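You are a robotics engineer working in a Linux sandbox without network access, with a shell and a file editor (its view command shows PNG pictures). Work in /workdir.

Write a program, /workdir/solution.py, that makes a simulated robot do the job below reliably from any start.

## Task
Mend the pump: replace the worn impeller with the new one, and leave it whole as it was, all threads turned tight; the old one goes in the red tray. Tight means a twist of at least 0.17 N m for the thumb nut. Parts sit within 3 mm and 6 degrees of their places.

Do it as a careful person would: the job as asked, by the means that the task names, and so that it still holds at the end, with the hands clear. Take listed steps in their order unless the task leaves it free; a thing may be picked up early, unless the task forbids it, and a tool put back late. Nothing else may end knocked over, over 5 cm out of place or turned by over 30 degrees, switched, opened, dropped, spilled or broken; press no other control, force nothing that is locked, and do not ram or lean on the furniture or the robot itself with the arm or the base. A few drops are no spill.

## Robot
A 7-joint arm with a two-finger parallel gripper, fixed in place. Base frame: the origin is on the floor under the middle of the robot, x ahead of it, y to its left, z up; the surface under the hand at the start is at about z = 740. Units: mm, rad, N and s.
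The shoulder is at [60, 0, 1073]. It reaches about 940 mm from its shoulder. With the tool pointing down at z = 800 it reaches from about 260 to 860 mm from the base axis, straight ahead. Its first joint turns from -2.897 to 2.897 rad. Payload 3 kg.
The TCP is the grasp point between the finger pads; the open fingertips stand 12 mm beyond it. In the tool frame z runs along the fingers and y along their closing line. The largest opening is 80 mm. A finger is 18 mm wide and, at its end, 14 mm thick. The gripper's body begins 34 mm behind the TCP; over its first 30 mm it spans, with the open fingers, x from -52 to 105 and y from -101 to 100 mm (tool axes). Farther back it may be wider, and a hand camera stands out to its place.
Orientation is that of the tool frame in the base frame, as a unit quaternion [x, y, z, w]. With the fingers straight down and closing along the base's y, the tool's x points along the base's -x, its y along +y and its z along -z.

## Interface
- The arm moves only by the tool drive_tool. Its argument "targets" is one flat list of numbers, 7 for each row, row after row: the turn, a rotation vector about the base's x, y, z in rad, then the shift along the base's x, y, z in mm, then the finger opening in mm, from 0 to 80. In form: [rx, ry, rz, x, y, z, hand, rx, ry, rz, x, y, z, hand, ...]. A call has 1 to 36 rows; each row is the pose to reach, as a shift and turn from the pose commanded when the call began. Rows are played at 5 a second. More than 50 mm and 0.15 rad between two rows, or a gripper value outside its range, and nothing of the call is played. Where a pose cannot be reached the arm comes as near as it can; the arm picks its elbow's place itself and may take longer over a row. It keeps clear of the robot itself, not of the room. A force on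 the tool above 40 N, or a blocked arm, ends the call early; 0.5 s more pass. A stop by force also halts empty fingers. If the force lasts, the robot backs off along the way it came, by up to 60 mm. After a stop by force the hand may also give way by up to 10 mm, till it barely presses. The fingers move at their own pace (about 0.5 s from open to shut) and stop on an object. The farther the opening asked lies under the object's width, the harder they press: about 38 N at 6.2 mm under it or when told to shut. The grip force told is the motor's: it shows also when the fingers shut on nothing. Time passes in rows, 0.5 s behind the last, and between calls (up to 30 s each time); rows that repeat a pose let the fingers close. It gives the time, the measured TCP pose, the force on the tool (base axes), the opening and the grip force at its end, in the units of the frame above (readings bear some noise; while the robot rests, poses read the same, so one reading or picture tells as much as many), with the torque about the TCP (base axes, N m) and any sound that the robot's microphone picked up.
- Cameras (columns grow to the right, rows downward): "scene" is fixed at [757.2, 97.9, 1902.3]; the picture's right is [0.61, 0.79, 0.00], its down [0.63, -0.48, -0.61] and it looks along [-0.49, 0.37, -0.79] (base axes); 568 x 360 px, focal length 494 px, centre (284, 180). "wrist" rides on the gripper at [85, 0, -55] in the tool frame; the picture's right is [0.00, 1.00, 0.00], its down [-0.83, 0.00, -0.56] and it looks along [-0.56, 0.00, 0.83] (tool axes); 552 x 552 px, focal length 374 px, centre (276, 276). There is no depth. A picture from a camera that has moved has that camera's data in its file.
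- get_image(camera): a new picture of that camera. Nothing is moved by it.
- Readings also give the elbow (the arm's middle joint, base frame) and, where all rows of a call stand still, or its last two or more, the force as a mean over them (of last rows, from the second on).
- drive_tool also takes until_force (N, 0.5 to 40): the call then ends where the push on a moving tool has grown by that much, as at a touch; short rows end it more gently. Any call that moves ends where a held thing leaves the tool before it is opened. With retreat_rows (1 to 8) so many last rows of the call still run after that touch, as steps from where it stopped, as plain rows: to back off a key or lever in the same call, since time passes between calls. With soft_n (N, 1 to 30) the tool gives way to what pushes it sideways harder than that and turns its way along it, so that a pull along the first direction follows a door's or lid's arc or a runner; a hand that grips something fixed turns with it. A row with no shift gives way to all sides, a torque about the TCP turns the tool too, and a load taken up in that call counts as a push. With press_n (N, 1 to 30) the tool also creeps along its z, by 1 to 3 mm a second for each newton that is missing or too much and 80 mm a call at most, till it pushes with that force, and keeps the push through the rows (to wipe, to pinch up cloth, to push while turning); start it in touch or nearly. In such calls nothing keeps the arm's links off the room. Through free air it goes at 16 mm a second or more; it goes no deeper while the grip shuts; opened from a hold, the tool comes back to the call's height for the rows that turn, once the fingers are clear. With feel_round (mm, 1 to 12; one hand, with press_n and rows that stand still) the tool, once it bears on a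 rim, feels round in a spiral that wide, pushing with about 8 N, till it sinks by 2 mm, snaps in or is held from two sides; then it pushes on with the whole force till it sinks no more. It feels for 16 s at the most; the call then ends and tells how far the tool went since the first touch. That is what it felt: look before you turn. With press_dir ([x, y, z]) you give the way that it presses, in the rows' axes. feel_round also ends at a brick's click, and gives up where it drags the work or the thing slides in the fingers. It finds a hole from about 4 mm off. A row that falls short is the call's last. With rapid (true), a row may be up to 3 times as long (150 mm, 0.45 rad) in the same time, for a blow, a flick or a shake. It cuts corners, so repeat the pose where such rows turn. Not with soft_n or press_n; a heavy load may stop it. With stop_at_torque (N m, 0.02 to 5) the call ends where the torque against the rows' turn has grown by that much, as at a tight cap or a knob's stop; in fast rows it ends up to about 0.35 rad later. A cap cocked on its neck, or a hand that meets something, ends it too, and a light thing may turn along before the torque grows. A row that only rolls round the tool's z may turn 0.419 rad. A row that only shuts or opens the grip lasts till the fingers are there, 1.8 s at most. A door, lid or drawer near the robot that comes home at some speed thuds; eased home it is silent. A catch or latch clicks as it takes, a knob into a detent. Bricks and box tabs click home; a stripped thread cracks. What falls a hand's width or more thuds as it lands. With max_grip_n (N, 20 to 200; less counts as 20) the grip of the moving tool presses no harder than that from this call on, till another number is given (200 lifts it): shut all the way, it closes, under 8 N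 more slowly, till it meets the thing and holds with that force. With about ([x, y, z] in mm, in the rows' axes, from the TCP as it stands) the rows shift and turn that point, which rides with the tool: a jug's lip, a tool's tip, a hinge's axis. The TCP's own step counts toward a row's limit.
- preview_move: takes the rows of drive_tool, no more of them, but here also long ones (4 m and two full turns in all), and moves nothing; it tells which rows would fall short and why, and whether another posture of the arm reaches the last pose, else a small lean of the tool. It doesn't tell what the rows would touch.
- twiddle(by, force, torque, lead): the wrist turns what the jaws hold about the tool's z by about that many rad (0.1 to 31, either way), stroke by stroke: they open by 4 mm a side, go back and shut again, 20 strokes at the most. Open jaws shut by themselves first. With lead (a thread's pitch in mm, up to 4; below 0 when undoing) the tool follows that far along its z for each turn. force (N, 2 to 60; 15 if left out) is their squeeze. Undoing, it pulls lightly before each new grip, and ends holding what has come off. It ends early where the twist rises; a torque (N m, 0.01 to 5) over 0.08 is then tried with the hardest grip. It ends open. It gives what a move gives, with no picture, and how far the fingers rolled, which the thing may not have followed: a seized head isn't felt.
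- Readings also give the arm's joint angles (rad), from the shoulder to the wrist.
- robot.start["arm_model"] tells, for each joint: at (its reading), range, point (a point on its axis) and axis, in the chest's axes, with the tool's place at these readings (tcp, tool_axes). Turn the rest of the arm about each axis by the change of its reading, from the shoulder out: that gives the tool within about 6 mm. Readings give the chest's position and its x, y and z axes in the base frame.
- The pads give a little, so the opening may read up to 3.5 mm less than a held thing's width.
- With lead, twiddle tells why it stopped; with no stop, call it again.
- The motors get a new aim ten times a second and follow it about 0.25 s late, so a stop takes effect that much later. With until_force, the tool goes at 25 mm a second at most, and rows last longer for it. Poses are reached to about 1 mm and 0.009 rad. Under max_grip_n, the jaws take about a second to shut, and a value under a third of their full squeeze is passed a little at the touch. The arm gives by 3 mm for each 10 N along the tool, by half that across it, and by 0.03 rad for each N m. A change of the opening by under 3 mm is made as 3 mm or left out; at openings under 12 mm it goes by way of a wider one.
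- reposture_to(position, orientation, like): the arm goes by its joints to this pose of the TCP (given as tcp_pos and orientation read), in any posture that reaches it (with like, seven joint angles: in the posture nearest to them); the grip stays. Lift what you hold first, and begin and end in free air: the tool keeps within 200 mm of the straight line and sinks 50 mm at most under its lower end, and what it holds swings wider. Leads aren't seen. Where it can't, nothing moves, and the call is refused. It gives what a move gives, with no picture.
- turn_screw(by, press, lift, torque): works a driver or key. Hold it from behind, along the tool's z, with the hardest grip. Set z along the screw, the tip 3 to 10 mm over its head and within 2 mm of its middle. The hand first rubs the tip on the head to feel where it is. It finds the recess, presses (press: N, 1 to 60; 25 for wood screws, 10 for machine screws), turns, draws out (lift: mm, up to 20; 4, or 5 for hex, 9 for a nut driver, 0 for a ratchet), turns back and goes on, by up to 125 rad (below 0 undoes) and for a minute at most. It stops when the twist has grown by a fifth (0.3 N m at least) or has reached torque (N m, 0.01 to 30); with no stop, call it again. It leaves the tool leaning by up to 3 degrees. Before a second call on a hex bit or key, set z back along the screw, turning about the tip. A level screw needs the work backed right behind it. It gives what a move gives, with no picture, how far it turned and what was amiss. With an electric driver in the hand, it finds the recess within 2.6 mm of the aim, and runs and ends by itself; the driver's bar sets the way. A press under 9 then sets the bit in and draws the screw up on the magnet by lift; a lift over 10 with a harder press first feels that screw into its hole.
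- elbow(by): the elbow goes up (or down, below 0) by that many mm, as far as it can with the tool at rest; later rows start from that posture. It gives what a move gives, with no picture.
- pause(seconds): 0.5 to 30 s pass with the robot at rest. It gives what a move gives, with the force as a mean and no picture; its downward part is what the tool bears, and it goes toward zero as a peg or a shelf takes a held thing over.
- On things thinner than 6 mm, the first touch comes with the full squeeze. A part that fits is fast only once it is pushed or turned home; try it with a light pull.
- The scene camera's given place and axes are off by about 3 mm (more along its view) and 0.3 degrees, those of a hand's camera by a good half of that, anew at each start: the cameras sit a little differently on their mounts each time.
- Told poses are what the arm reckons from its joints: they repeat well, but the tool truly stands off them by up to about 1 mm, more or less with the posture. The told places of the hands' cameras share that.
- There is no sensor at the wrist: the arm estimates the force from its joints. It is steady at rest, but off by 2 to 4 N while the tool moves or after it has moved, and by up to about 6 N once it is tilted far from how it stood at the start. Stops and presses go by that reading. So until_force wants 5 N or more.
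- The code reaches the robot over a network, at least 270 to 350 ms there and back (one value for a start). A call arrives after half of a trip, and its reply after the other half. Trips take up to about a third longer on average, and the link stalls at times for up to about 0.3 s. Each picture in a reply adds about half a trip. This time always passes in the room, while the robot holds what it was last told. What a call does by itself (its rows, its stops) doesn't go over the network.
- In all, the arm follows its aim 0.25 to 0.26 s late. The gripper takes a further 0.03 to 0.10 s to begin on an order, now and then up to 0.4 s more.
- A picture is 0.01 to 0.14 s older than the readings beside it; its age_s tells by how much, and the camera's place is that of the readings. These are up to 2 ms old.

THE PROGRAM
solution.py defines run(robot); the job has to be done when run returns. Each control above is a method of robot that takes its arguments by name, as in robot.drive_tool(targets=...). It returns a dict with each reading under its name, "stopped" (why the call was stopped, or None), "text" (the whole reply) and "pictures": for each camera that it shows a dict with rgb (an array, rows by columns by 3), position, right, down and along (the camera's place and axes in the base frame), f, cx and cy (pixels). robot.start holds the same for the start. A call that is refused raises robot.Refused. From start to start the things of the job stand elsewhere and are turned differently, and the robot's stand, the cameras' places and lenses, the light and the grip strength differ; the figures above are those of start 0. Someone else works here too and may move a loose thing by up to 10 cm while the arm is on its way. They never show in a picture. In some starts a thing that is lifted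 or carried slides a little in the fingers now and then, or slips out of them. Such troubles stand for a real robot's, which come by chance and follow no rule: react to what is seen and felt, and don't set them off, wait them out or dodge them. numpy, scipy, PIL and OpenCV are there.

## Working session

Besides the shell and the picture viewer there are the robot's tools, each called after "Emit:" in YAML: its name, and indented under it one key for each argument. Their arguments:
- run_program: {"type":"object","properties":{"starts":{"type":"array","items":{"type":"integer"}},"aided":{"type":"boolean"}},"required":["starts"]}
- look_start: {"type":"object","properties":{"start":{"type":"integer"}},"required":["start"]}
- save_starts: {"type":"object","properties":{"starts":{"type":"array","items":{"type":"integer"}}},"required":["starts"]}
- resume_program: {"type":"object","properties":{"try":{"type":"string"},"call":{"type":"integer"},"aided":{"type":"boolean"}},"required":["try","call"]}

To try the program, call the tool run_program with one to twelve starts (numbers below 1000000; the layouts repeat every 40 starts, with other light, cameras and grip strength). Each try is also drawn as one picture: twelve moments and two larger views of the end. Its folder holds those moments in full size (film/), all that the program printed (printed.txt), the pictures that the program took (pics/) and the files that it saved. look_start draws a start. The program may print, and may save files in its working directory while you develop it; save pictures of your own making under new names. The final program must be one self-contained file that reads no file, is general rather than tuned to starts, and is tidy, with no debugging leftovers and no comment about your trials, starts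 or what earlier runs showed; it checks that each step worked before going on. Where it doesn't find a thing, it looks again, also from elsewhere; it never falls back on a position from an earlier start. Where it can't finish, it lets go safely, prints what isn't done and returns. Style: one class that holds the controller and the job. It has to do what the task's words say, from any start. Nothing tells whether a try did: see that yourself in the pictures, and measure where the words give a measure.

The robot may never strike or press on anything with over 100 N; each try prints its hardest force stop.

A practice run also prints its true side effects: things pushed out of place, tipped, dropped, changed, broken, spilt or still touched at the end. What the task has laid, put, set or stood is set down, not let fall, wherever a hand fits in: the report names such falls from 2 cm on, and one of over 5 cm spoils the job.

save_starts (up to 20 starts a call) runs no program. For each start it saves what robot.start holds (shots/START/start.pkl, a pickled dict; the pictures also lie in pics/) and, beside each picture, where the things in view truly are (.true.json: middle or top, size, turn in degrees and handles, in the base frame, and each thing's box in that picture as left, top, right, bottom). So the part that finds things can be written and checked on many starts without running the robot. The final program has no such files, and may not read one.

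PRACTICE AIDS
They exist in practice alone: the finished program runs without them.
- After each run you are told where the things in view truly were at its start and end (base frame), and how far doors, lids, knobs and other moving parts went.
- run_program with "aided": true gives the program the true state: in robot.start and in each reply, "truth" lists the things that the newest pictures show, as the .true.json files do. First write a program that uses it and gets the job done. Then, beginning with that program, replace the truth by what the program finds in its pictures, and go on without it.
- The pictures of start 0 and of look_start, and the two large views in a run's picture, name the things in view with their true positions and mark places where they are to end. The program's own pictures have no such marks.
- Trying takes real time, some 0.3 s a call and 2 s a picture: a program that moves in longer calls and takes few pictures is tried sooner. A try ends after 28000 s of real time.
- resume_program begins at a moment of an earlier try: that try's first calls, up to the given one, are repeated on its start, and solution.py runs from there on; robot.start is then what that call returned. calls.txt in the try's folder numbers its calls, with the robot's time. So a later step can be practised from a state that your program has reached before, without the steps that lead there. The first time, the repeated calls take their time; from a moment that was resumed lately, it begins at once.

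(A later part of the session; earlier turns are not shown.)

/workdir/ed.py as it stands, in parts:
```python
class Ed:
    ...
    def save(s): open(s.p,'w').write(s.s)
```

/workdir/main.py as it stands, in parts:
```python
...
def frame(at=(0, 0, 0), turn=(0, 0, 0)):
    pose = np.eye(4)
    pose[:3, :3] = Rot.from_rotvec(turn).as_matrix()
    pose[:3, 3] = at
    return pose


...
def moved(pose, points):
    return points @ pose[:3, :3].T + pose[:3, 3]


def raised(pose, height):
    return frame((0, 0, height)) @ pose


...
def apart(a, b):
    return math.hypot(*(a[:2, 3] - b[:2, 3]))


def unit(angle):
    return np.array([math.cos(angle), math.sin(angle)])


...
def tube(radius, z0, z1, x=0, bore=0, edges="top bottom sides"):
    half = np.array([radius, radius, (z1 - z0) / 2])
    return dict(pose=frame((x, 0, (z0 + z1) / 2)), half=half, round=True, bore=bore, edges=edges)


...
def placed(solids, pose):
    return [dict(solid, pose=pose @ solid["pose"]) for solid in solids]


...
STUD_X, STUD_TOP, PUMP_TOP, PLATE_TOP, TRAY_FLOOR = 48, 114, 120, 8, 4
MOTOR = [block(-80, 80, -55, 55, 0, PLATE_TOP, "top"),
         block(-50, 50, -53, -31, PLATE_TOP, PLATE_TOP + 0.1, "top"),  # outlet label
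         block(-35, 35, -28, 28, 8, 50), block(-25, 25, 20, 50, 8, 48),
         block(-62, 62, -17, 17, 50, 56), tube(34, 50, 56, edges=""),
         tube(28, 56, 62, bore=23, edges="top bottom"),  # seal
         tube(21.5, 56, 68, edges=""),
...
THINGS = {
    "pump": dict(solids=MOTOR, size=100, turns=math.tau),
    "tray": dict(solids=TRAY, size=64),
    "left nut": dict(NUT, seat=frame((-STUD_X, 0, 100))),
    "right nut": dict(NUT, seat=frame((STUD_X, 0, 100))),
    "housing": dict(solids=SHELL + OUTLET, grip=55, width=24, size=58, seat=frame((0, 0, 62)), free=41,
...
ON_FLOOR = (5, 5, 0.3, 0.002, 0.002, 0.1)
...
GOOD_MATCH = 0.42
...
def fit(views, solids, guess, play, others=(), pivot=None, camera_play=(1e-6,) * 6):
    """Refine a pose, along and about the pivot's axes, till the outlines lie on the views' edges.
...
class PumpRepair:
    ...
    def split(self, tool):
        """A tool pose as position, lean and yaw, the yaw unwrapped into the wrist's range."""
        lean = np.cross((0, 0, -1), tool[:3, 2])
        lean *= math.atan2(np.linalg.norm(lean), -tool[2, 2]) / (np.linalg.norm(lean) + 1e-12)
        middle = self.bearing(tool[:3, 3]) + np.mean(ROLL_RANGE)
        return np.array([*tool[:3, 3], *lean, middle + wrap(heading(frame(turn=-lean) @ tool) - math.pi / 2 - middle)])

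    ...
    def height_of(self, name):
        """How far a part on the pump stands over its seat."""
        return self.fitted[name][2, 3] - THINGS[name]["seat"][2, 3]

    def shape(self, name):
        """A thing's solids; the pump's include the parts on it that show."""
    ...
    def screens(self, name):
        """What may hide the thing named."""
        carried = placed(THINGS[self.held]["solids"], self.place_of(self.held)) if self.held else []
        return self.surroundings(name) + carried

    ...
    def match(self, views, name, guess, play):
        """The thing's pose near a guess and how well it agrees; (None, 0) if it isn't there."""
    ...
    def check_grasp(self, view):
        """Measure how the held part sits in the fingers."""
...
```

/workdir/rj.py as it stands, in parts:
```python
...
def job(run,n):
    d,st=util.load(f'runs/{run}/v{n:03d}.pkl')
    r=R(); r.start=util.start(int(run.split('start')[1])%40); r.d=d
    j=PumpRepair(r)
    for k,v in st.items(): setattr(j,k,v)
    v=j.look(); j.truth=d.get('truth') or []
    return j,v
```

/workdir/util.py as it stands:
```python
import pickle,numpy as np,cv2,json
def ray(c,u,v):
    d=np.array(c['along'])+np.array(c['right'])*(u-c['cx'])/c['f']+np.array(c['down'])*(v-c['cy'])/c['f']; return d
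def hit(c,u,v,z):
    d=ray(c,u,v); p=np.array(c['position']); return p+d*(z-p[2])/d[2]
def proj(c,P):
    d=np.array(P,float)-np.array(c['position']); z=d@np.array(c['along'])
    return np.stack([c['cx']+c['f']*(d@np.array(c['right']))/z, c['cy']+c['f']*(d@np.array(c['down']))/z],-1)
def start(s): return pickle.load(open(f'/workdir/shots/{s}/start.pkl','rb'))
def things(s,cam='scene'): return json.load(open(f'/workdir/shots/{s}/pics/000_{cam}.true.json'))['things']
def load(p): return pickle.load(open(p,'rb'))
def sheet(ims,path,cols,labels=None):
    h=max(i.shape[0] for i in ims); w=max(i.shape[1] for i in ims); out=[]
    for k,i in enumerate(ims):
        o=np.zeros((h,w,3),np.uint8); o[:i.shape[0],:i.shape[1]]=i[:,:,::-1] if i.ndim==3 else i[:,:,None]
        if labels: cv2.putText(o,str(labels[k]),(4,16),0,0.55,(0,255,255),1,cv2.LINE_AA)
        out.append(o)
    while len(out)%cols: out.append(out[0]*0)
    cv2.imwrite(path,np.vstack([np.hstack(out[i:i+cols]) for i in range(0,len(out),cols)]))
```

```bash
cd /workdir; sed -n 700,1100p main.py; cat devtail.py; cat exphead.py; cat rj.py; cat ed.py; cat dbg.py
```

```text
        grid = floor_grid(centre, self.board, 3, 300)
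        bare = np.zeros(grid.shape[:2], bool)
        for turn in (-0.3, 0, 0.3):
            self.travel(self.lookout(self.shoulder[:2] + self.radius(centre) * unit(self.bearing(centre) + turn)))
            view = self.look()
            at = pixels(view, grid)
            plain = np.linalg.norm(sample(view["wide"], at), axis=2) < 0.2
            wooden = np.linalg.norm(sample(view["hue"], at) - self.wood, axis=2) < 0.085
            bare |= plain & wooden & in_sight(view, grid.reshape(-1, 3)).reshape(bare.shape)
            for name in ("tray", "new impeller"):
                if name not in self.loose:
                    self.spot(view, name)
        bare = cv2.medianBlur(bare.astype(np.uint8), 3)
        self.room = grid[::3, ::3, :2].reshape(-1, 2), 3 * cv2.distanceTransform(bare, cv2.DIST_L2, 5)[::3, ::3].ravel()
        for name in ("tray", "new impeller"):
            if name not in self.loose:
                self.hunt(name, centre)

    def free_place(self, name):
        """A bare place on the board, near the pump, that leaves the hand room at everything."""
        points, room = self.room
        size, radius = THINGS[name]["size"], self.radius(points.T)
        taken = {other: pose[:2, 3] for other, pose in self.loose.items() if other != name}
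        if name != "housing" and "housing" in self.fitted:
            taken["housing"] = self.free_place("housing")
        margins = [room - min(size, 35) - 10, np.minimum(780 - radius, radius - 420)]
        margins += [np.linalg.norm(points - at, axis=1) - size - THINGS[other]["size"] - 12 for other, at in taken.items()]
        cost = np.linalg.norm(points - taken["pump"], axis=1) + 0.3 * abs(radius - 620)
        for margin in margins:
            cost += 100 * np.maximum(-margin, 0) + 3 * np.maximum(45 - margin, 0)
        return points[cost.argmin()]

    def rule_out(self, at):
        """Count the board as no longer bare round a place."""
        points, room = self.room
        self.room = points, np.minimum(room, np.linalg.norm(points - at[:2], axis=1) - 25)

    # ---- handling parts

    def hand_for(self, name):
        """Tool pose for gripping an upright part."""
        thing, pose = THINGS[name], self.place_of(name)
        at = moved(pose, np.array([0, 0, thing["grip"]]))
        liked = heading(pose if name == "housing" else self.loose["pump"])
        if name in self.loose and name != "housing":
            liked = self.bearing(at)
        options = [(hand_frame(at, liked + turn, pitch), abs(turn) + 8 * abs(pitch))
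                   for turn in np.arange(-20, 21) * math.pi / 20 for pitch in (0, 0.1, 0.2, 0.3, -0.25)]
        return self.best_hand(options, thing["width"] + 16, name)

    def take(self, name):
        """Grip a part wherever it stands and lift it clear."""
        if self.held == name:
            return
        thing, seated = THINGS[name], name in self.fitted
        opening = thing["width"] + 16
        if seated:
            view = self.hover("pump", lambda: raised(self.hand_for(name), 40), opening)
            if not self.see_on_pump(view, name, self.height_of(name)):
                self.find_on_pump(name, self.height_of(name))
            if name in NUTS and self.height_of(name) < THREAD_LENGTH - 2:
                raise RuntimeError(f"the {name} is still on its thread")
        else:
            far = self.hover(name, lambda: raised(self.hand_for(name), 120), opening)
            near = self.hover(name, lambda: raised(self.hand_for(name), 32), opening)
            pose = self.match([far, near], name, self.loose[name], ANY_LEVEL)[0]
            self.loose[name] = self.loose[name] if pose is None else pose
        pose, hand = self.place_of(name), self.hand_for(name)
        self.travel(raised(hand, min(self.tool[2, 3] - hand[2, 3], 25)), opening)
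        if self.move(hand, pace=5, until_force=10) and self.tool[2, 3] > hand[2, 3] + 3:
            raise RuntimeError(f"the fingers met something over the {name}")
        self.set_fingers(0, max_grip_n=45)
        if abs(self.reading["width"] + 1 - thing["width"]) > 4:
            raise RuntimeError(f"the fingers didn't close on the {name}")
        lift = thing["free"] + 5 - self.height_of(name) if seated else 15
        self.held, self.grasp = name, inverse(hand) @ pose
        self.fitted.pop(name, None)
        self.loose.pop(name, None)
        stuck = seated and self.move(raised(hand, 6), pace=2, until_force=7)
        if not stuck:
            self.move(raised(hand, lift), pace=10)
            view = self.look()
            self.check_grasp(view)
            stuck = seated and name in NUTS and self.match([view], "pump", self.loose["pump"], ON_FLOOR)[0] is None
        if stuck:
            self.move(hand, pace=3, until_force=15)
            self.let_go()
            self.fitted[name] = inverse(self.loose["pump"]) @ self.loose.pop(name)
            raise RuntimeError(f"the {name} doesn't come off")

    def let_go(self):
        """Open the fingers and draw back from the part, which then counts as loose."""
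        name = self.held
        self.loose[name] = self.place_of(name)
        self.held = None
        self.set_fingers(THINGS[name]["width"] + 12)
        self.move(raised(self.tool, 40), pace=20)

    def hand_to_stand(self, at):
        """Tool pose that stands the held part at a point, leaning it only where the reach needs that."""
        outward = np.array([*unit(self.bearing(at) - math.pi / 2), 0])
        options = []
        for yaw in np.arange(40) * math.pi / 20:
            tool = frame(at, (0, 0, yaw)) @ inverse(self.grasp)
            turn = abs(wrap(self.split(tool)[6] - self.bearing(at)))
            options += [(frame(at, lean * outward) @ frame(np.negative(at)) @ tool, turn + 12 * lean)
                        for lean in (0, 0.1, 0.17, 0.24, 0.31)]
        return self.best_hand(options, THINGS[self.held]["width"] + 12, self.held)

    def stand(self, at):
        """Lower the held part till it touches, and let go."""
        name = self.held
        self.travel(raised(self.hand_to_stand(at), 22))
        self.check_grasp(self.look())
        hand = self.hand_to_stand(at)
        self.travel(raised(hand, 14))
        if not self.move(raised(hand, -6), pace=2, until_force=5) or self.tool[2, 3] > hand[2, 3] + 8:
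            self.rule_out(at)
            raise RuntimeError(f"the {name} didn't touch down at the height of its place")
        self.let_go()
        if not self.spot(self.look(), name):
            raise RuntimeError(f"the {name} doesn't stand where it was put")

    def lay_aside(self, name):
        self.take(name)
        self.stand((*self.free_place(name), self.board))

    def hand_to_fit(self, height):
        """Tool pose that holds the held part at a height over its seat."""
        thing, pump = THINGS[self.held], self.loose["pump"]
        step = thing["turns"] or math.pi / 20
        tools = [spun(pump @ thing["seat"], yaw) @ inverse(self.grasp) for yaw in np.arange(0, math.tau - 0.01, step)]
        options = [(tool, abs(wrap(self.split(tool)[6] - heading(pump)))) for tool in tools]
        return raised(self.best_hand(options, thing["width"] + 12, self.held), height)

    def put_on(self, name, rest=0.0):
        """Bring a part to its seat, where it comes to rest that high, and see that it sits there."""
        if name in self.fitted and self.find_on_pump(name, self.height_of(name)) < rest + 2.5:
            return
        self.take(name)
        above = THINGS[name]["free"] + 7
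        self.hover("pump", lambda: self.hand_to_fit(above))
        self.move(self.hand_to_fit(above - 3))
        home = self.hand_to_fit(rest)
        self.move(raised(home, -4), pace=3, until_force=6 if name in NUTS else 12)
        if self.tool[2, 3] > home[2, 3] + 2:
            self.move(raised(home, above - rest), pace=8)
            raise RuntimeError(f"the {name} caught on its way down")
        self.let_go()
        view = self.look()
        if not (self.spot(view, "pump") and self.see_on_pump(view, name, rest)):
            self.find_on_pump(name, rest)
        if self.height_of(name) > rest + 2.5:
            raise RuntimeError(f"the {name} sits too high")

    # ---- the thumb nuts

    def nut_height(self, name):
        return self.find_on_pump(name, self.height_of(name))

    def hand_at_nut(self, name, roll):
        """Tool pose with the fingers round a nut, the hand turned by roll from its bearing."""
        at = raised(self.place_of(name), 17 - self.height_of(name))[:3, 3]
        return hand_frame(at, self.bearing(at) + roll)

    def reach_nut(self, name, roll):
        view = self.hover("pump", lambda: raised(self.hand_at_nut(name, roll), 33), 34)
        self.see_on_pump(view, name, self.height_of(name))
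        if self.move(self.hand_at_nut(name, roll), pace=5, until_force=10):
            raise RuntimeError(f"the fingers met something over the {name}")

    def turn_nut(self, name, angle, grips):
        """Turn a nut by an angle (above 0 undoes it) for each grip force given, regripping in between."""
        self.reach_nut(name, STROKE_START + (STROKE if angle < 0 else 0))
        rolls = np.linspace(0, angle, math.ceil(abs(angle) / 0.41) + 1)
        lead = angle / math.tau * THREAD_PITCH
        rows = [[0, 0, 0, 0, 0, 0, 15]] + [[0, 0, roll, 0, 0, lead, 15] for roll in (*rolls, angle)]
        rows += [[0, 0, roll, 0, 0, lead, 33] for roll in (angle, *rolls[::-1])] + [[0, 0, 0, 0, 0, 0, 33]]
        for grip in grips:
            self.drive(rows, self.tool, max_grip_n=grip)
            height = self.height_of(name)
            self.fitted[name] = raised(self.fitted[name], np.clip(height + lead, 0, THREAD_LENGTH) - height)

    def remove_nut(self, name):
        if name in self.fitted:
            self.draw_pump_near()
            turns = (THREAD_LENGTH + 0.6 - self.nut_height(name)) / THREAD_PITCH
            self.turn_nut(name, STROKE, [45] + [25] * max(1, math.ceil(turns * math.tau / STROKE) - 1))
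        self.lay_aside(name)

    def start_nut(self, name):
        """Set a nut on its stud and run it down to just short of the housing."""
        self.draw_pump_near()
        self.put_on(name, THREAD_LENGTH)
        height = self.height_of(name)
        for _ in range(4):
            strokes = int((min(height, THREAD_LENGTH) - 0.7) / THREAD_PITCH * math.tau / STROKE)
            if strokes < 1:
                return
            self.turn_nut(name, -STROKE, [20] * strokes)
            height = self.nut_height(name)
        raise RuntimeError(f"the {name} doesn't run down its thread")

    def twist_holds(self, name):
        """Whether the nut stands the twist that counts as tight without turning on."""
        self.reach_nut(name, 0.8)
        self.reading = self.robot.twiddle(by=3, force=40, torque=TIGHT, lead=THREAD_PITCH)
        self.tool = self.measured_tool()
        holds = "twist" in (self.reading["stopped"] or "")
        self.set_fingers(34)
        return holds

    def tighten(self):
        """Tighten the nuts by turns, so that the housing stays level, till the fingers slip on both."""
        self.draw_pump_near()
        for name in NUTS:
            if name not in self.fitted:
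                self.start_nut(name)
        for name in NUTS[::-1] * 3:
            self.turn_nut(name, -STROKE, [38])
        for name in NUTS:
            if self.nut_height(name) > 1.5 or not any(self.twist_holds(name) for _ in range(3)):
                raise RuntimeError(f"the {name} isn't tight")

    # ---- the job

    def shift_pump(self, shift):
        """Take the closed pump by its neck and move it a little."""
        goal = self.loose["pump"][:2, 3] + shift
        self.hover("pump", lambda: self.over_pump(0, 160), 40)
        self.move(self.over_pump(0, 116), pace=5, until_force=10)
        self.set_fingers(0, max_grip_n=200)
        way = frame((*(goal - self.loose["pump"][:2, 3]), 0))
        start = self.tool
        self.move(raised(start, 5), pace=2)
        self.move(way @ raised(start, 5), pace=3)
        self.move(way @ start, pace=2)
        self.loose["pump"] = way @ self.loose["pump"]
        self.set_fingers(40)
        self.hover("pump", lambda: self.over_pump(0, 160))

    def draw_pump_near(self):
        """Bring the far nut within reach of an upright hand, if it isn't and a nut holds the housing down."""
        if not any(name in self.fitted and self.height_of(name) < 3 for name in NUTS):
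            return
        for _ in range(3):
            start = self.loose["pump"][:2, 3]
            spare = min(self.spare_reach(self.over_pump(x, 150)) for x in (-STUD_X, STUD_X))
            if spare > 8:
                return
            self.shift_pump((spare - 17) * unit(self.bearing(start)))
            self.pump_shift += self.loose["pump"][:2, 3] - start
        raise RuntimeError("the pump stays out of reach")

    def put_pump_back(self):
        if self.pump_shift.any():
            shift, self.pump_shift = -self.pump_shift, np.zeros(2)
            self.shift_pump(shift)

    def tray_place(self):
        centre = self.loose["tray"][:2, 3]
        nearer = np.clip(self.radius(centre) - 780, 0, 10)
        return (*(centre - nearer * unit(self.bearing(centre))), self.board + TRAY_FLOOR)

    def discard_worn(self):
        name = "worn impeller"
        self.take(name)
        self.hover("tray", lambda: raised(self.hand_to_stand(self.tray_place()), 130))
        self.stand(self.tray_place())
        if (abs((inverse(self.loose["tray"]) @ self.loose[name])[:3, 3]) > (32, 26, 12)).any():
            raise RuntimeError("the worn impeller isn't in the tray")

    def withdraw(self):
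        """Set down what is held, and lift the open hand clear."""
        if self.held:
            hand = self.hand_to_stand((*self.free_place(self.held), self.board))
            self.travel(raised(hand, 30))
            self.move(raised(hand, -12), pace=3, until_force=5)
            self.let_go()
        if "pump" in self.loose:
            self.travel(self.lookout(self.loose["pump"][:2, 3]))

    def recover(self):
        """After trouble: keep the part if it is still held, otherwise open the fingers, and rise."""
        self.settle()
        if self.held and self.reading["width"] < THINGS[self.held]["width"] - 6:
            name, self.held = self.held, None
            pose = self.tool @ self.grasp
            self.loose[name] = frame((*pose[:2, 3], self.board), (0, 0, heading(pose) - math.pi / 2))
            if apart(pose, self.loose["pump"] @ THINGS[name]["seat"]) < 5:
                self.fitted[name] = raised(THINGS[name]["seat"], THREAD_LENGTH * (name in NUTS))
                del self.loose[name]
        if not self.held:
            self.set_fingers(max(self.opening, min(self.reading["width"] + 12, 80)))
        self.rise()

    def attempt(self, step, *arguments):
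        for tried in range(6):
            try:
                if tried:
                    self.recover()
                step(*arguments)
                return True
            except (RuntimeError, self.robot.Refused) as trouble:
                print(f"{self.reading['time_s']:.0f} s: {trouble}")
        return False

    def run(self):
        steps = [("find the pump", self.find_pump),
                 ("find the tray and the new impeller", self.survey),
                 *[(f"take off the {name}", self.remove_nut, name) for name in NUTS],
                 ("take off the housing", self.lay_aside, "housing"),
                 ("put the worn impeller in the tray", self.discard_worn),
                 ("fit the new impeller", self.put_on, "new impeller"),
                 ("fit the housing", self.put_on, "housing"),
                 *[(f"screw on the {name}", self.start_nut, name) for name in NUTS],
                 ("tighten the nuts", self.tighten),
                 ("put the pump back", self.put_pump_back)]
        while steps and self.attempt(*steps[0][1:]):
            steps.pop(0)
        self.attempt(self.withdraw)
        print("Not done: " + "; ".join(step[0] for step in steps) if steps else "The pump is mended.")


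def run(robot):
    PumpRepair(robot).run()


import pickle, time, traceback
class Dev(PumpRepair):
    def __init__(s, robot):
        s.f = open('log.txt', 'w'); s.truth = []; s.n = 0; s.depth = 0
        super().__init__(robot)
    def log(s, *a): print(f"{s.reading['time_s']:6.1f}", *a, file=s.f, flush=True)
    def err(s, name, pose):
        tn = {'pump': 'pump motor', 'housing': 'pump housing', 'left nut': 'thumb nut', 'right nut': 'thumb nut'}.get(name, name); out = []
        for t in s.truth:
            if t['name'] == tn and 'centre' in t:
                c = np.array(t['centre'], float); y = math.radians(t['yaw'])
                if name == 'housing': c[:2] += 12 * unit(y + math.pi / 2)
                c[2] = t['foot_top_z'][0]; out.append((np.linalg.norm(pose[:3, 3] - c), pose[:3, 3] - c, round(math.degrees(wrap(heading(pose) - math.pi / 2 - y)), 1), t['tilt']))
        return min(out, key=lambda o: o[0])[1:] if out else ''
    def look(s):
        v = super().look(); s.truth = s.robot.img.get('truth') or []; s.n += 1
        d = {**s.reading, **s.robot.img}
        pickle.dump((d, {k: getattr(s, k) for k in ('mount', 'board', 'wood', 'loose', 'fitted', 'held', 'grasp', 'opening', 'room')}), open(f'v{s.n:03d}.pkl', 'wb'))
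        s.log('LOOK', s.n, s.reading['tcp_pos'], 'w', s.reading['width']); return v
    def match(s, views, name, guess, play):
        pose, score = super().match(views, name, guess, play)
        if pose is not None: s.log('   match', name, round(score, 2), pose[:3, 3], 'err', *s.err(name, pose))
        elif play is not ANY_LEVEL:
            p, sc, _ = fit(views, s.shape(name), guess, play, s.screens(name)); s.log('   NOMATCH', name, round(sc, 2), '' if s.right_colour(views[-1], name, p) else 'COLOUR', p[:3, 3], 'err', *s.err(name, p))
        return pose, score
    def check_grasp(s, view):
        super().check_grasp(view); p = s.tool @ s.grasp
        s.log('   grasp', s.held, round(agreement(view, placed(THINGS[s.held]['solids'], p)), 2), s.grasp[:3, 3], 'tilt', round(tilt(p), 3), 'err', *s.err(s.held, p))
    def drive(s, rows, end, **o):
        try: return super().drive(rows, end, **o)
        finally:
            l = s.reading
            if o or l['stopped'] or 'out of reach' in l['text']: s.log('   drive', o, l['tcp_pos'], 'aim', end[:3, 3], 'F', l['ft_force'], 'Tz', l['torque'][2], 'w', l['width'], l['finger_force'], 'q7', l['joint angles'][6], (l['stopped'] or '')[:50], 'SHORT' * ('out of reach' in l['text']))
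            if 'sound' in l and l['sound']: s.log('   SOUND', l['sound'])
    def twist_holds(s, name):
        r = super().twist_holds(name); s.log('   twist', name, r); return r
    def attempt(s, step, *a):
        s.log('STEP', step.__name__, *a); return super().attempt(step, *a)
    def recover(s):
        s.log('RECOVER', s.held); super().recover()
    def find_pump(s):
        super().find_pump(); s.log('   mount', s.mount[:3, 3], Rot.from_matrix(s.mount[:3, :3]).as_rotvec() * 1000, 'board', s.board, 'wood', s.wood)
class Spy:
    def __init__(s, robot): s.robot = robot; s.job = None
    def __getattr__(s, k): return getattr(s.robot, k)
    def get_image(s, **o):
        s.img = s.robot.get_image(**o); return s.img
    def twiddle(s, **o):
        r = s.robot.twiddle(**o); s.job.log('   twiddle', o, r['stopped'], r['torque'], r['text'][-170:].replace('\n', ' ')); return r
def run(robot):
    np.set_printoptions(precision=2, suppress=True, linewidth=200)
    spy = Spy(robot); spy.job = Dev(spy); spy.job.run()

import pickle
def resume(robot, run, n, cls=None):
    np.set_printoptions(precision=2, suppress=True, linewidth=200)
    d, st = pickle.load(open(f'/workdir/runs/{run}/v{n:03d}.pkl','rb'))
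    s0 = pickle.load(open(f'/workdir/shots/{int(run.split("start")[1])%40}/start.pkl','rb'))
    class P:
        start = s0
        def __getattr__(s,k): return getattr(robot,k)
    j = (cls or PumpRepair)(P())
    for k,v in st.items(): setattr(j,k,v)
    j.settle(); return j
from main import *
import util,glob,sys,dbg
np.set_printoptions(precision=2,suppress=True,linewidth=200)
class R:
    Refused=KeyError
    def pause(s,seconds): return s.d
    def get_image(s,camera): return s.d
def job(run,n):
    d,st=util.load(f'runs/{run}/v{n:03d}.pkl')
    r=R(); r.start=util.start(int(run.split('start')[1])%40); r.d=d
    j=PumpRepair(r)
    for k,v in st.items(): setattr(j,k,v)
    v=j.look(); j.truth=d.get('truth') or []
    return j,v
class Ed:
    def __init__(s,p): s.p=p; s.s=open(p).read()
    def __call__(s,a,b):
        assert s.s.count(a)==1,(a,s.s.count(a)); s.s=s.s.replace(a,b)
    def between(s,a,b,new):
        assert s.s.count(a)==1,(a,s.s.count(a)); i=s.s.index(a); j=s.s.index(b,i+1); s.s=s.s[:i]+new+s.s[j:]
    def save(s): open(s.p,'w').write(s.s)
from main import *
def draw(view,solids,others=(),scale=2,box=None,centre=None):
    _,uv,_,_=visible_edges(view,solids,others)
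    im=cv2.resize(view['rgb'].astype(np.uint8),None,fx=scale,fy=scale,interpolation=cv2.INTER_CUBIC)
    for u in (uv+.5)*scale-.5: cv2.circle(im,tuple(np.round(u*16).astype(int)),16,(255,0,255),-1,cv2.LINE_AA,4)
    if box:
        c=(uv.min(0)+uv.max(0))/2*scale; im=cv2.getRectSubPix(im,(box,box),(float(c[0]),float(c[1])))
    return np.ascontiguousarray(im[::-1,::-1])
```

```bash
cd /workdir; cp main.py solution.py; cp main.py main_025.py; ls runs | tr '\n' ' '; echo; grep -l "left the tool" runs/*/printed.txt | wc -l; ls runs/*/printed.txt | wc -l; for f in runs/02[0-5]*/log.txt; do grep -H -A1 "left the\|no longer" $f | cut -c1-200 | head -6; done | head -80; cat exp1.py
```

```text
002_start1 004_start0 005_start8 006_start8 007_start8 008_start0 008_start15 008_start22 008_start3 009_start0 009_start15 009_start22 009_start3 010_start8 011_start0 011_start1 011_start15 011_start22 011_start3 011_start4 012_start8 013_start20 013_start24 013_start8 014_start0 014_start15 014_start22 014_start3 015_start0 015_start15 015_start22 015_start3 015_start62 018_start103 018_start104 018_start123 018_start160 018_start41 018_start43 018_start44 018_start48 018_start63 018_start72 018_start79 018_start83 019_start24 019_start8 020_start13 020_start24 020_start27 020_start31 020_start5 020_start8 021_start24 021_start5 022_start0 022_start18 022_start22 022_start24 023_start18 023_start24 024_start0 024_start10 024_start13 024_start14 024_start15 024_start22 024_start3 024_start39 024_start7 024_start8 025_start1 025_start11 025_start12 025_start13 025_start2 025_start22 025_start4 025_start5 025_start6 025_start7 025_start8 025_start9 026_start11 027_start8 028_start39 
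10
85
runs/024_start0/log.txt: 406.6    drive {} [-90.5, 599.9, 897.6] aim [-90.1  599.9  896.83] F [0.8, 1.2, 2.1] Tz -0.16 w 0.0 19.8 q7 -0.136 stopped in row 3: the held thing left the tool; th 
runs/024_start0/log.txt- 406.6 RECOVER left nut
runs/024_start22/log.txt: 384.7    drive {} [-107.9, 730.2, 939.0] aim [-107.8   730.1   938.27] F [-0.5, 0.1, -0.6] Tz 0.13 w 0.0 32.1 q7 0.099 stopped in row 3: the held thing left the tool; th 
runs/024_start22/log.txt- 384.7 RECOVER housing
runs/024_start7/log.txt: 380.1    drive {} [338.0, 685.8, 940.3] aim [338.   686.   938.47] F [-0.1, 1.4, 0.6] Tz -0.07 w 0.0 24.9 q7 -0.037 stopped in row 3: the held thing left the tool; th 
runs/024_start7/log.txt- 380.1 RECOVER housing
runs/024_start8/log.txt: 634.0    drive {} [94.8, 555.4, 976.9] aim [  68.81  476.68 1078.8 ] F [-0.2, 0.7, -0.9] Tz 0.05 w 0.0 27.8 q7 -0.201 stopped in row 3: the held thing left the tool; th 
runs/024_start8/log.txt- 634.0 RECOVER right nut
runs/025_start1/log.txt: 266.2    drive {'until_force': 5} [200.2, 686.3, 777.4] aim [199.99 686.24 757.16] F [-0.1, -0.2, 0.0] Tz -0.1 w 0.0 16.9 q7 -0.768 stopped in row 1: the held thing left the t
runs/025_start1/log.txt- 266.2 RECOVER right nut
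runs/025_start22/log.txt: 436.7    drive {} [313.5, 621.0, 778.2] aim [313.95 621.05 778.22] F [0.6, -0.1, 0.1] Tz -0.21 w 0.0 24.9 q7 -0.042 stopped in row 3: the held thing left the tool; th 
runs/025_start22/log.txt- 436.7 RECOVER left nut
--
runs/025_start22/log.txt: 563.2    drive {} [25.8, 774.9, 888.6] aim [ 25.6  774.9  897.07] F [0.4, -0.1, -0.8] Tz 0.09 w 0.0 28.2 q7 1.504 stopped in row 5: the held thing left the tool; th 
runs/025_start22/log.txt- 563.2 RECOVER right nut
runs/025_start5/log.txt: 430.8    drive {} [684.4, -49.3, 778.5] aim [683.94 -50.11 778.51] F [-0.1, 1.1, 0.7] Tz -0.19 w 0.0 17.6 q7 -0.796 stopped in row 3: the held thing left the tool; th 
runs/025_start5/log.txt- 430.8 RECOVER left nut
--
runs/025_start5/log.txt: 447.5    drive {} [684.4, -48.8, 778.6] aim [683.63 -49.02 778.54] F [0.5, 0.5, -0.6] Tz -0.14 w 0.0 19.4 q7 -0.798 stopped in row 3: the held thing left the tool; th 
runs/025_start5/log.txt- 447.5 RECOVER left nut
--
runs/025_start6/log.txt: 281.5    drive {} [505.3, -467.0, 913.9] aim [ 504.71 -467.11  914.44] F [0.0, 1.6, -3.1] Tz -0.2 w 0.0 29.6 q7 0.4 stopped in row 7: the held thing left the tool; th 
runs/025_start6/log.txt- 281.5 RECOVER housing
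runs/025_start8/log.txt: 550.7    drive {} [-73.7, 715.1, 896.9] aim [-73.   714.7  897.24] F [0.4, -0.6, -0.3] Tz -0.18 w 0.0 27.6 q7 1.606 stopped in row 5: the held thing left the tool; th 
runs/025_start8/log.txt- 550.7 RECOVER right nut

import pickle
def run(robot):
    np.set_printoptions(precision=2, suppress=True, linewidth=200)
    d, st = pickle.load(open('/workdir/runs/025_start11/v054.pkl','rb'))
    s0 = pickle.load(open('/workdir/shots/11/start.pkl','rb'))
    class P:
        start = s0
        def __getattr__(s,k): return getattr(robot,k)
    j = PumpRepair(P())
    for k,v in st.items(): setattr(j,k,v)
    j.settle(); name='right nut'
    def motor(view):
        parts=[s for p,pose in j.fitted.items() for s in placed(THINGS[p]['solids'],j.loose['pump']@pose)]
        p,s,_=fit([view],MOTOR[:6]+MOTOR[7:],j.loose['pump'],ON_FLOOR,parts+j.screens('pump'))
        return p
    def align():
        j.move(j.hand_to_fit(21)); v=j.look(); j.check_grasp(v); a=j.loose['pump']; j.loose['pump']=motor(v)
        print('  pump moved',(j.loose['pump']-a)[:3,3],'grasp',j.grasp[:3,3],round(tilt(j.tool@j.grasp),3))
    for force,offs in ((6,[(0,0),(1,0),(-1,0),(0,1),(0,-1)]),(14,[(1,0),(0,1),(1.6,0),(-1.6,0),(0,1.6),(0,-1.6),(2.3,0),(0,2.3)])):
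        for off in offs:
            align(); o=frame((*off,0)); j.move(o@j.hand_to_fit(18)); home=o@j.hand_to_fit(THREAD_LENGTH)
            j.move(raised(home,-4),pace=3,until_force=force); r=j.reading
            print(force,off,'left',round(j.tool[2,3]-home[2,3],1),(j.tool-home)[:2,3],r['ft_force'])
            j.move(raised(j.tool,14),pace=8)
    for off in ((2,0),(0,2),(-2.5,0),(0,-2.5)):
        align(); o=frame((*off,0)); j.move(o@j.hand_to_fit(18)); home=o@j.hand_to_fit(THREAD_LENGTH)
        j.move(raised(home,-4),pace=3,until_force=6); print('feel',off,'left',round(j.tool[2,3]-home[2,3],1))
        t=j.reading['time_s']
        j.reading=r=robot.drive_tool(targets=[0,0,0,0,0,0,0]*3,press_n=8,feel_round=3); j.tool=j.measured_tool()
        print('   after',round(r['time_s']-t,1),(j.tool-home)[:3,3],r['ft_force'],r['stopped'],r['text'][-200:].replace('\n',' '))
        j.move(raised(j.tool,14),pace=8)
    align()
```

```bash
cd /workdir; cat > p1.py <<'EOF'
from ed import Ed
r=Ed('main.py')
r('''         tube(28, 56, 62, bore=23, edges="top bottom"),  # seal
         tube(21.5, 56, 68, edges=""),
         tube(3, 56, 111, STUD_X, edges="sides"), tube(3, 56, 111, -STUD_X, edges="sides")]
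''','''         tube(21.5, 56, 68, edges=""),
         tube(3, 56, 111, STUD_X, edges="sides"), tube(3, 56, 111, -STUD_X, edges="sides")]
SEAL = [tube(28, 56, 62, bore=23, edges="top bottom")]
''')
r('"pump": dict(solids=MOTOR, size','"pump": dict(solids=MOTOR + SEAL, size')
r('''            for part, pose in self.fitted.items():
                if "impeller" not in part or "housing" not in self.fitted:
                    solids += placed(THINGS[part]["solids"], pose)
''','''            for part in self.fitted:
                if "impeller" not in part or "housing" not in self.fitted:
                    solids += placed(THINGS[part]["solids"], raised(THINGS[part]["seat"], self.height_of(part)))
''')
r('''        pose, score = fits[0]
        return''','''        pose, score = fits[0]
        if name == "pump" and score > GOOD_MATCH:  # what lies on the motor has play, so the motor has the last word
            on_top = placed(self.shape(name)[len(MOTOR):], pose)
            pose = fit(views, MOTOR, pose, play, self.screens(name) + on_top)[0]
        return''')
r.save()
EOF
python p1.py; cat > ev1.py <<'EOF'
from rj import *
import dims, os, multiprocessing as mp
def tp(j,name):
    tn={'pump':'pump motor','housing':'pump housing','left nut':'thumb nut','right nut':'thumb nut'}.get(name,name); out=[]
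    for t in j.truth:
        if t['name']==tn and 'centre' in t:
            c=np.array(t['centre'],float); y=math.radians(t['yaw'])
            if name=='housing': c[:2]+=12*unit(y+math.pi/2)
            c[2]=t['foot_top_z'][0]; out.append(frame(c,(0,0,y)))
    return out
def one(f):
    run=f.split('/')[1]; n=int(f[-7:-4])
    d,st=util.load(f)
    if 'pump' not in st['loose'] or st['wood'] is None: return
    j,v=job(run,n)
    if apart(j.tool,j.loose['pump'])>70 or j.tool[2,3]>j.board+200: return
    T=tp(j,'pump')
    if not T: return
    T=T[0]
    # height correction as the touch would give it
    e=T[2,3]-j.board; j.board+=e; j.loose['pump']=raised(j.loose['pump'],e); v['camera']=raised(v['camera'],e)
    full,sc,_=fit([v],j.shape('pump'),j.loose['pump'],ON_FLOOR,j.screens('pump'))
    if sc<GOOD_MATCH: return
    rig,s2=j.match([v],'pump',j.loose['pump'],ON_FLOOR)
    if rig is None: return
    he=np.zeros(2)
    if j.held:
        try: j.check_grasp(v)
        except RuntimeError: return
        p=j.tool@j.grasp; c=[x for x in tp(j,j.held) if apart(x,p)<5]
        if not c: return
        he=(p-c[0])[:2,3]
    S=np.array([[48,0,110],[-48,0,110.]])
    return run,n,j.held,(moved(full,S)-moved(T,S))[:,:2]-he,(moved(rig,S)-moved(T,S))[:,:2]-he,sorted(j.fitted)
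if __name__=='__main__':
    fs=sorted(glob.glob('runs/025_*/v*.pkl'))
    with mp.Pool(os.cpu_count()) as p: R=[x for x in p.map(one,fs,8) if x]
    print(len(R),os.cpu_count())
    for held in ('left nut','right nut','housing','new impeller'):
        for x in R:
            if x[2]==held:
                k=0 if held=='right nut' else 1
                a,b=(x[3][k],x[4][k]) if 'nut' in held else (x[3].mean(0),x[4].mean(0))
                print(x[0],x[1],held,'full',a,'rigid',b) if max(np.linalg.norm(a),np.linalg.norm(b))>0.6 else 0
        print(held,np.sqrt(np.mean([np.sum(x[3]**2,1).mean() for x in R if x[2]==held])),np.sqrt(np.mean([np.sum(x[4]**2,1).mean() for x in R if x[2]==held])))
EOF
OMP_NUM_THREADS=1 timeout 560 python ev1.py
```

```text
435 2
025_start1 12 left nut full [-0.74 -0.28] rigid [-0.75 -0.22]
025_start1 48 left nut full [-1.14  0.65] rigid [-0.97  0.54]
025_start11 45 left nut full [-1.38 -0.53] rigid [-1.31 -0.5 ]
025_start12 43 left nut full [0.41 0.98] rigid [1.11 0.44]
025_start12 44 left nut full [0.27 1.01] rigid [0.54 0.85]
025_start13 14 left nut full [-0.45  1.06] rigid [-0.36  1.1 ]
025_start13 45 left nut full [-0.97  0.31] rigid [-1.    0.48]
025_start22 12 left nut full [-0.52  0.44] rigid [-0.48  0.39]
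025_start4 12 left nut full [-0.78  1.08] rigid [-0.72  1.09]
025_start5 12 left nut full [-0.13  0.66] rigid [-0.08  0.67]
025_start5 47 left nut full [-0.19 -0.5 ] rigid [-0.8  -0.71]
025_start6 12 left nut full [0.75 0.56] rigid [0.75 0.57]
025_start6 44 left nut full [-0.4  -0.67] rigid [-0.63 -1.75]
025_start7 43 left nut full [0.28 1.41] rigid [0.14 1.11]
025_start8 12 left nut full [-1.1 -0.5] rigid [-1.12 -0.46]
025_start8 43 left nut full [-0.74 -0.29] rigid [-0.66 -0.48]
025_start9 12 left nut full [0.81 1.11] rigid [0.86 1.01]
left nut 0.9590931329055339 0.9696887763423374
025_start1 18 right nut full [-0.53  1.15] rigid [-0.41  0.98]
025_start1 55 right nut full [ 0.85 -0.85] rigid [ 0.92 -0.64]
025_start11 18 right nut full [-1.97  0.81] rigid [-2.13  0.74]
025_start11 54 right nut full [0.62 0.97] rigid [0.56 0.99]
025_start11 58 right nut full [0.39 0.59] rigid [0.38 0.65]
025_start11 59 right nut full [1.04 0.64] rigid [1.03 0.67]
025_start12 18 right nut full [-0.73  0.08] rigid [-0.84 -0.51]
025_start12 51 right nut full [-0.8   0.51] rigid [-0.38  0.05]
025_start13 20 right nut full [-0.02  0.76] rigid [-0.11  0.72]
025_start2 18 right nut full [0.44 1.41] rigid [0.4  1.29]
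025_start2 50 right nut full [ 0.41 -0.65] rigid [ 0.39 -0.62]
025_start22 18 right nut full [-1.09 -0.11] rigid [-0.95 -0.09]
025_start22 56 right nut full [-0.55  0.35] rigid [-1.2   0.11]
025_start22 63 right nut full [-1.02  0.35] rigid [-1.59  0.42]
025_start22 64 right nut full [-0.5   0.26] rigid [-0.8  0.2]
025_start22 71 right nut full [0.18 0.36] rigid [-0.68  0.14]
025_start22 72 right nut full [-0.43 -0.1 ] rigid [-0.86 -0.26]
025_start22 73 right nut full [-0.77 -0.1 ] rigid [-1.15 -0.2 ]
025_start22 80 right nut full [-0.43  0.15] rigid [-1.04  0.18]
025_start4 18 right nut full [-0.84  1.31] rigid [-0.62  0.45]
025_start4 50 right nut full [-0.34  0.57] rigid [-0.4   0.56]
025_start4 52 right nut full [-0.54  0.92] rigid [-0.58  0.87]
025_start4 55 right nut full [0.26 0.55] rigid [0.31 0.53]
025_start5 18 right nut full [-0.29  1.12] rigid [-0.15  1.11]
025_start6 18 right nut full [ 0.9  -0.36] rigid [ 0.82 -0.2 ]
025_start6 51 right nut full [ 1.69 -0.5 ] rigid [ 1.58 -0.69]
025_start6 52 right nut full [ 1.59 -0.28] rigid [ 1.8  -0.68]
025_start7 18 right nut full [-0.16  1.14] rigid [-0.26  0.97]
025_start7 50 right nut full [-0.01 -0.77] rigid [-0.07 -0.68]
025_start8 18 right nut full [-0.9   0.46] rigid [-0.97  0.45]
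025_start8 55 right nut full [-0.83  0.76] rigid [-0.9   0.67]
025_start8 62 right nut full [-1.2   0.52] rigid [-0.93  0.15]
025_start8 70 right nut full [-0.72  0.36] rigid [-0.39  0.01]
025_start8 71 right nut full [-1.25 -0.12] rigid [-1.02 -0.46]
025_start9 18 right nut full [0.93 0.49] rigid [0.94 0.41]
right nut 1.0180873246715625 1.005154015701385
025_start1 27 housing full [-0.09  0.82] rigid [-0.12  0.81]
025_start1 43 housing full [-0.78  0.74] rigid [-0.76  0.74]
025_start11 40 housing full [-0.67 -0.24] rigid [-0.67 -0.32]
025_start12 38 housing full [0.48 0.51] rigid [0.43 0.4 ]
025_start13 40 housing full [-0.96 -0.1 ] rigid [-0.95  0.01]
025_start4 22 housing full [0.36 0.64] rigid [0.38 0.51]
025_start5 22 housing full [-0.83 -0.03] rigid [-0.85 -0.03]
housing 0.6324538310933804 0.6175476674727236
025_start1 38 new impeller full [-1.28  0.91] rigid [-1.33  0.91]
025_start11 35 new impeller full [0.49 0.29] rigid [0.48 0.47]
025_start12 33 new impeller full [ 0.49 -0.55] rigid [ 0.48 -0.49]
025_start4 33 new impeller full [-0.72 -0.49] rigid [-0.7  -0.49]
025_start6 34 new impeller full [0.8  0.69] rigid [0.83 0.73]
025_start7 33 new impeller full [-0.87  0.79] rigid [-0.87  0.8 ]
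025_start8 33 new impeller full [-1.09  0.27] rigid [-1.07  0.33]
new impeller 0.9204502908173161 0.9346756367389224
```

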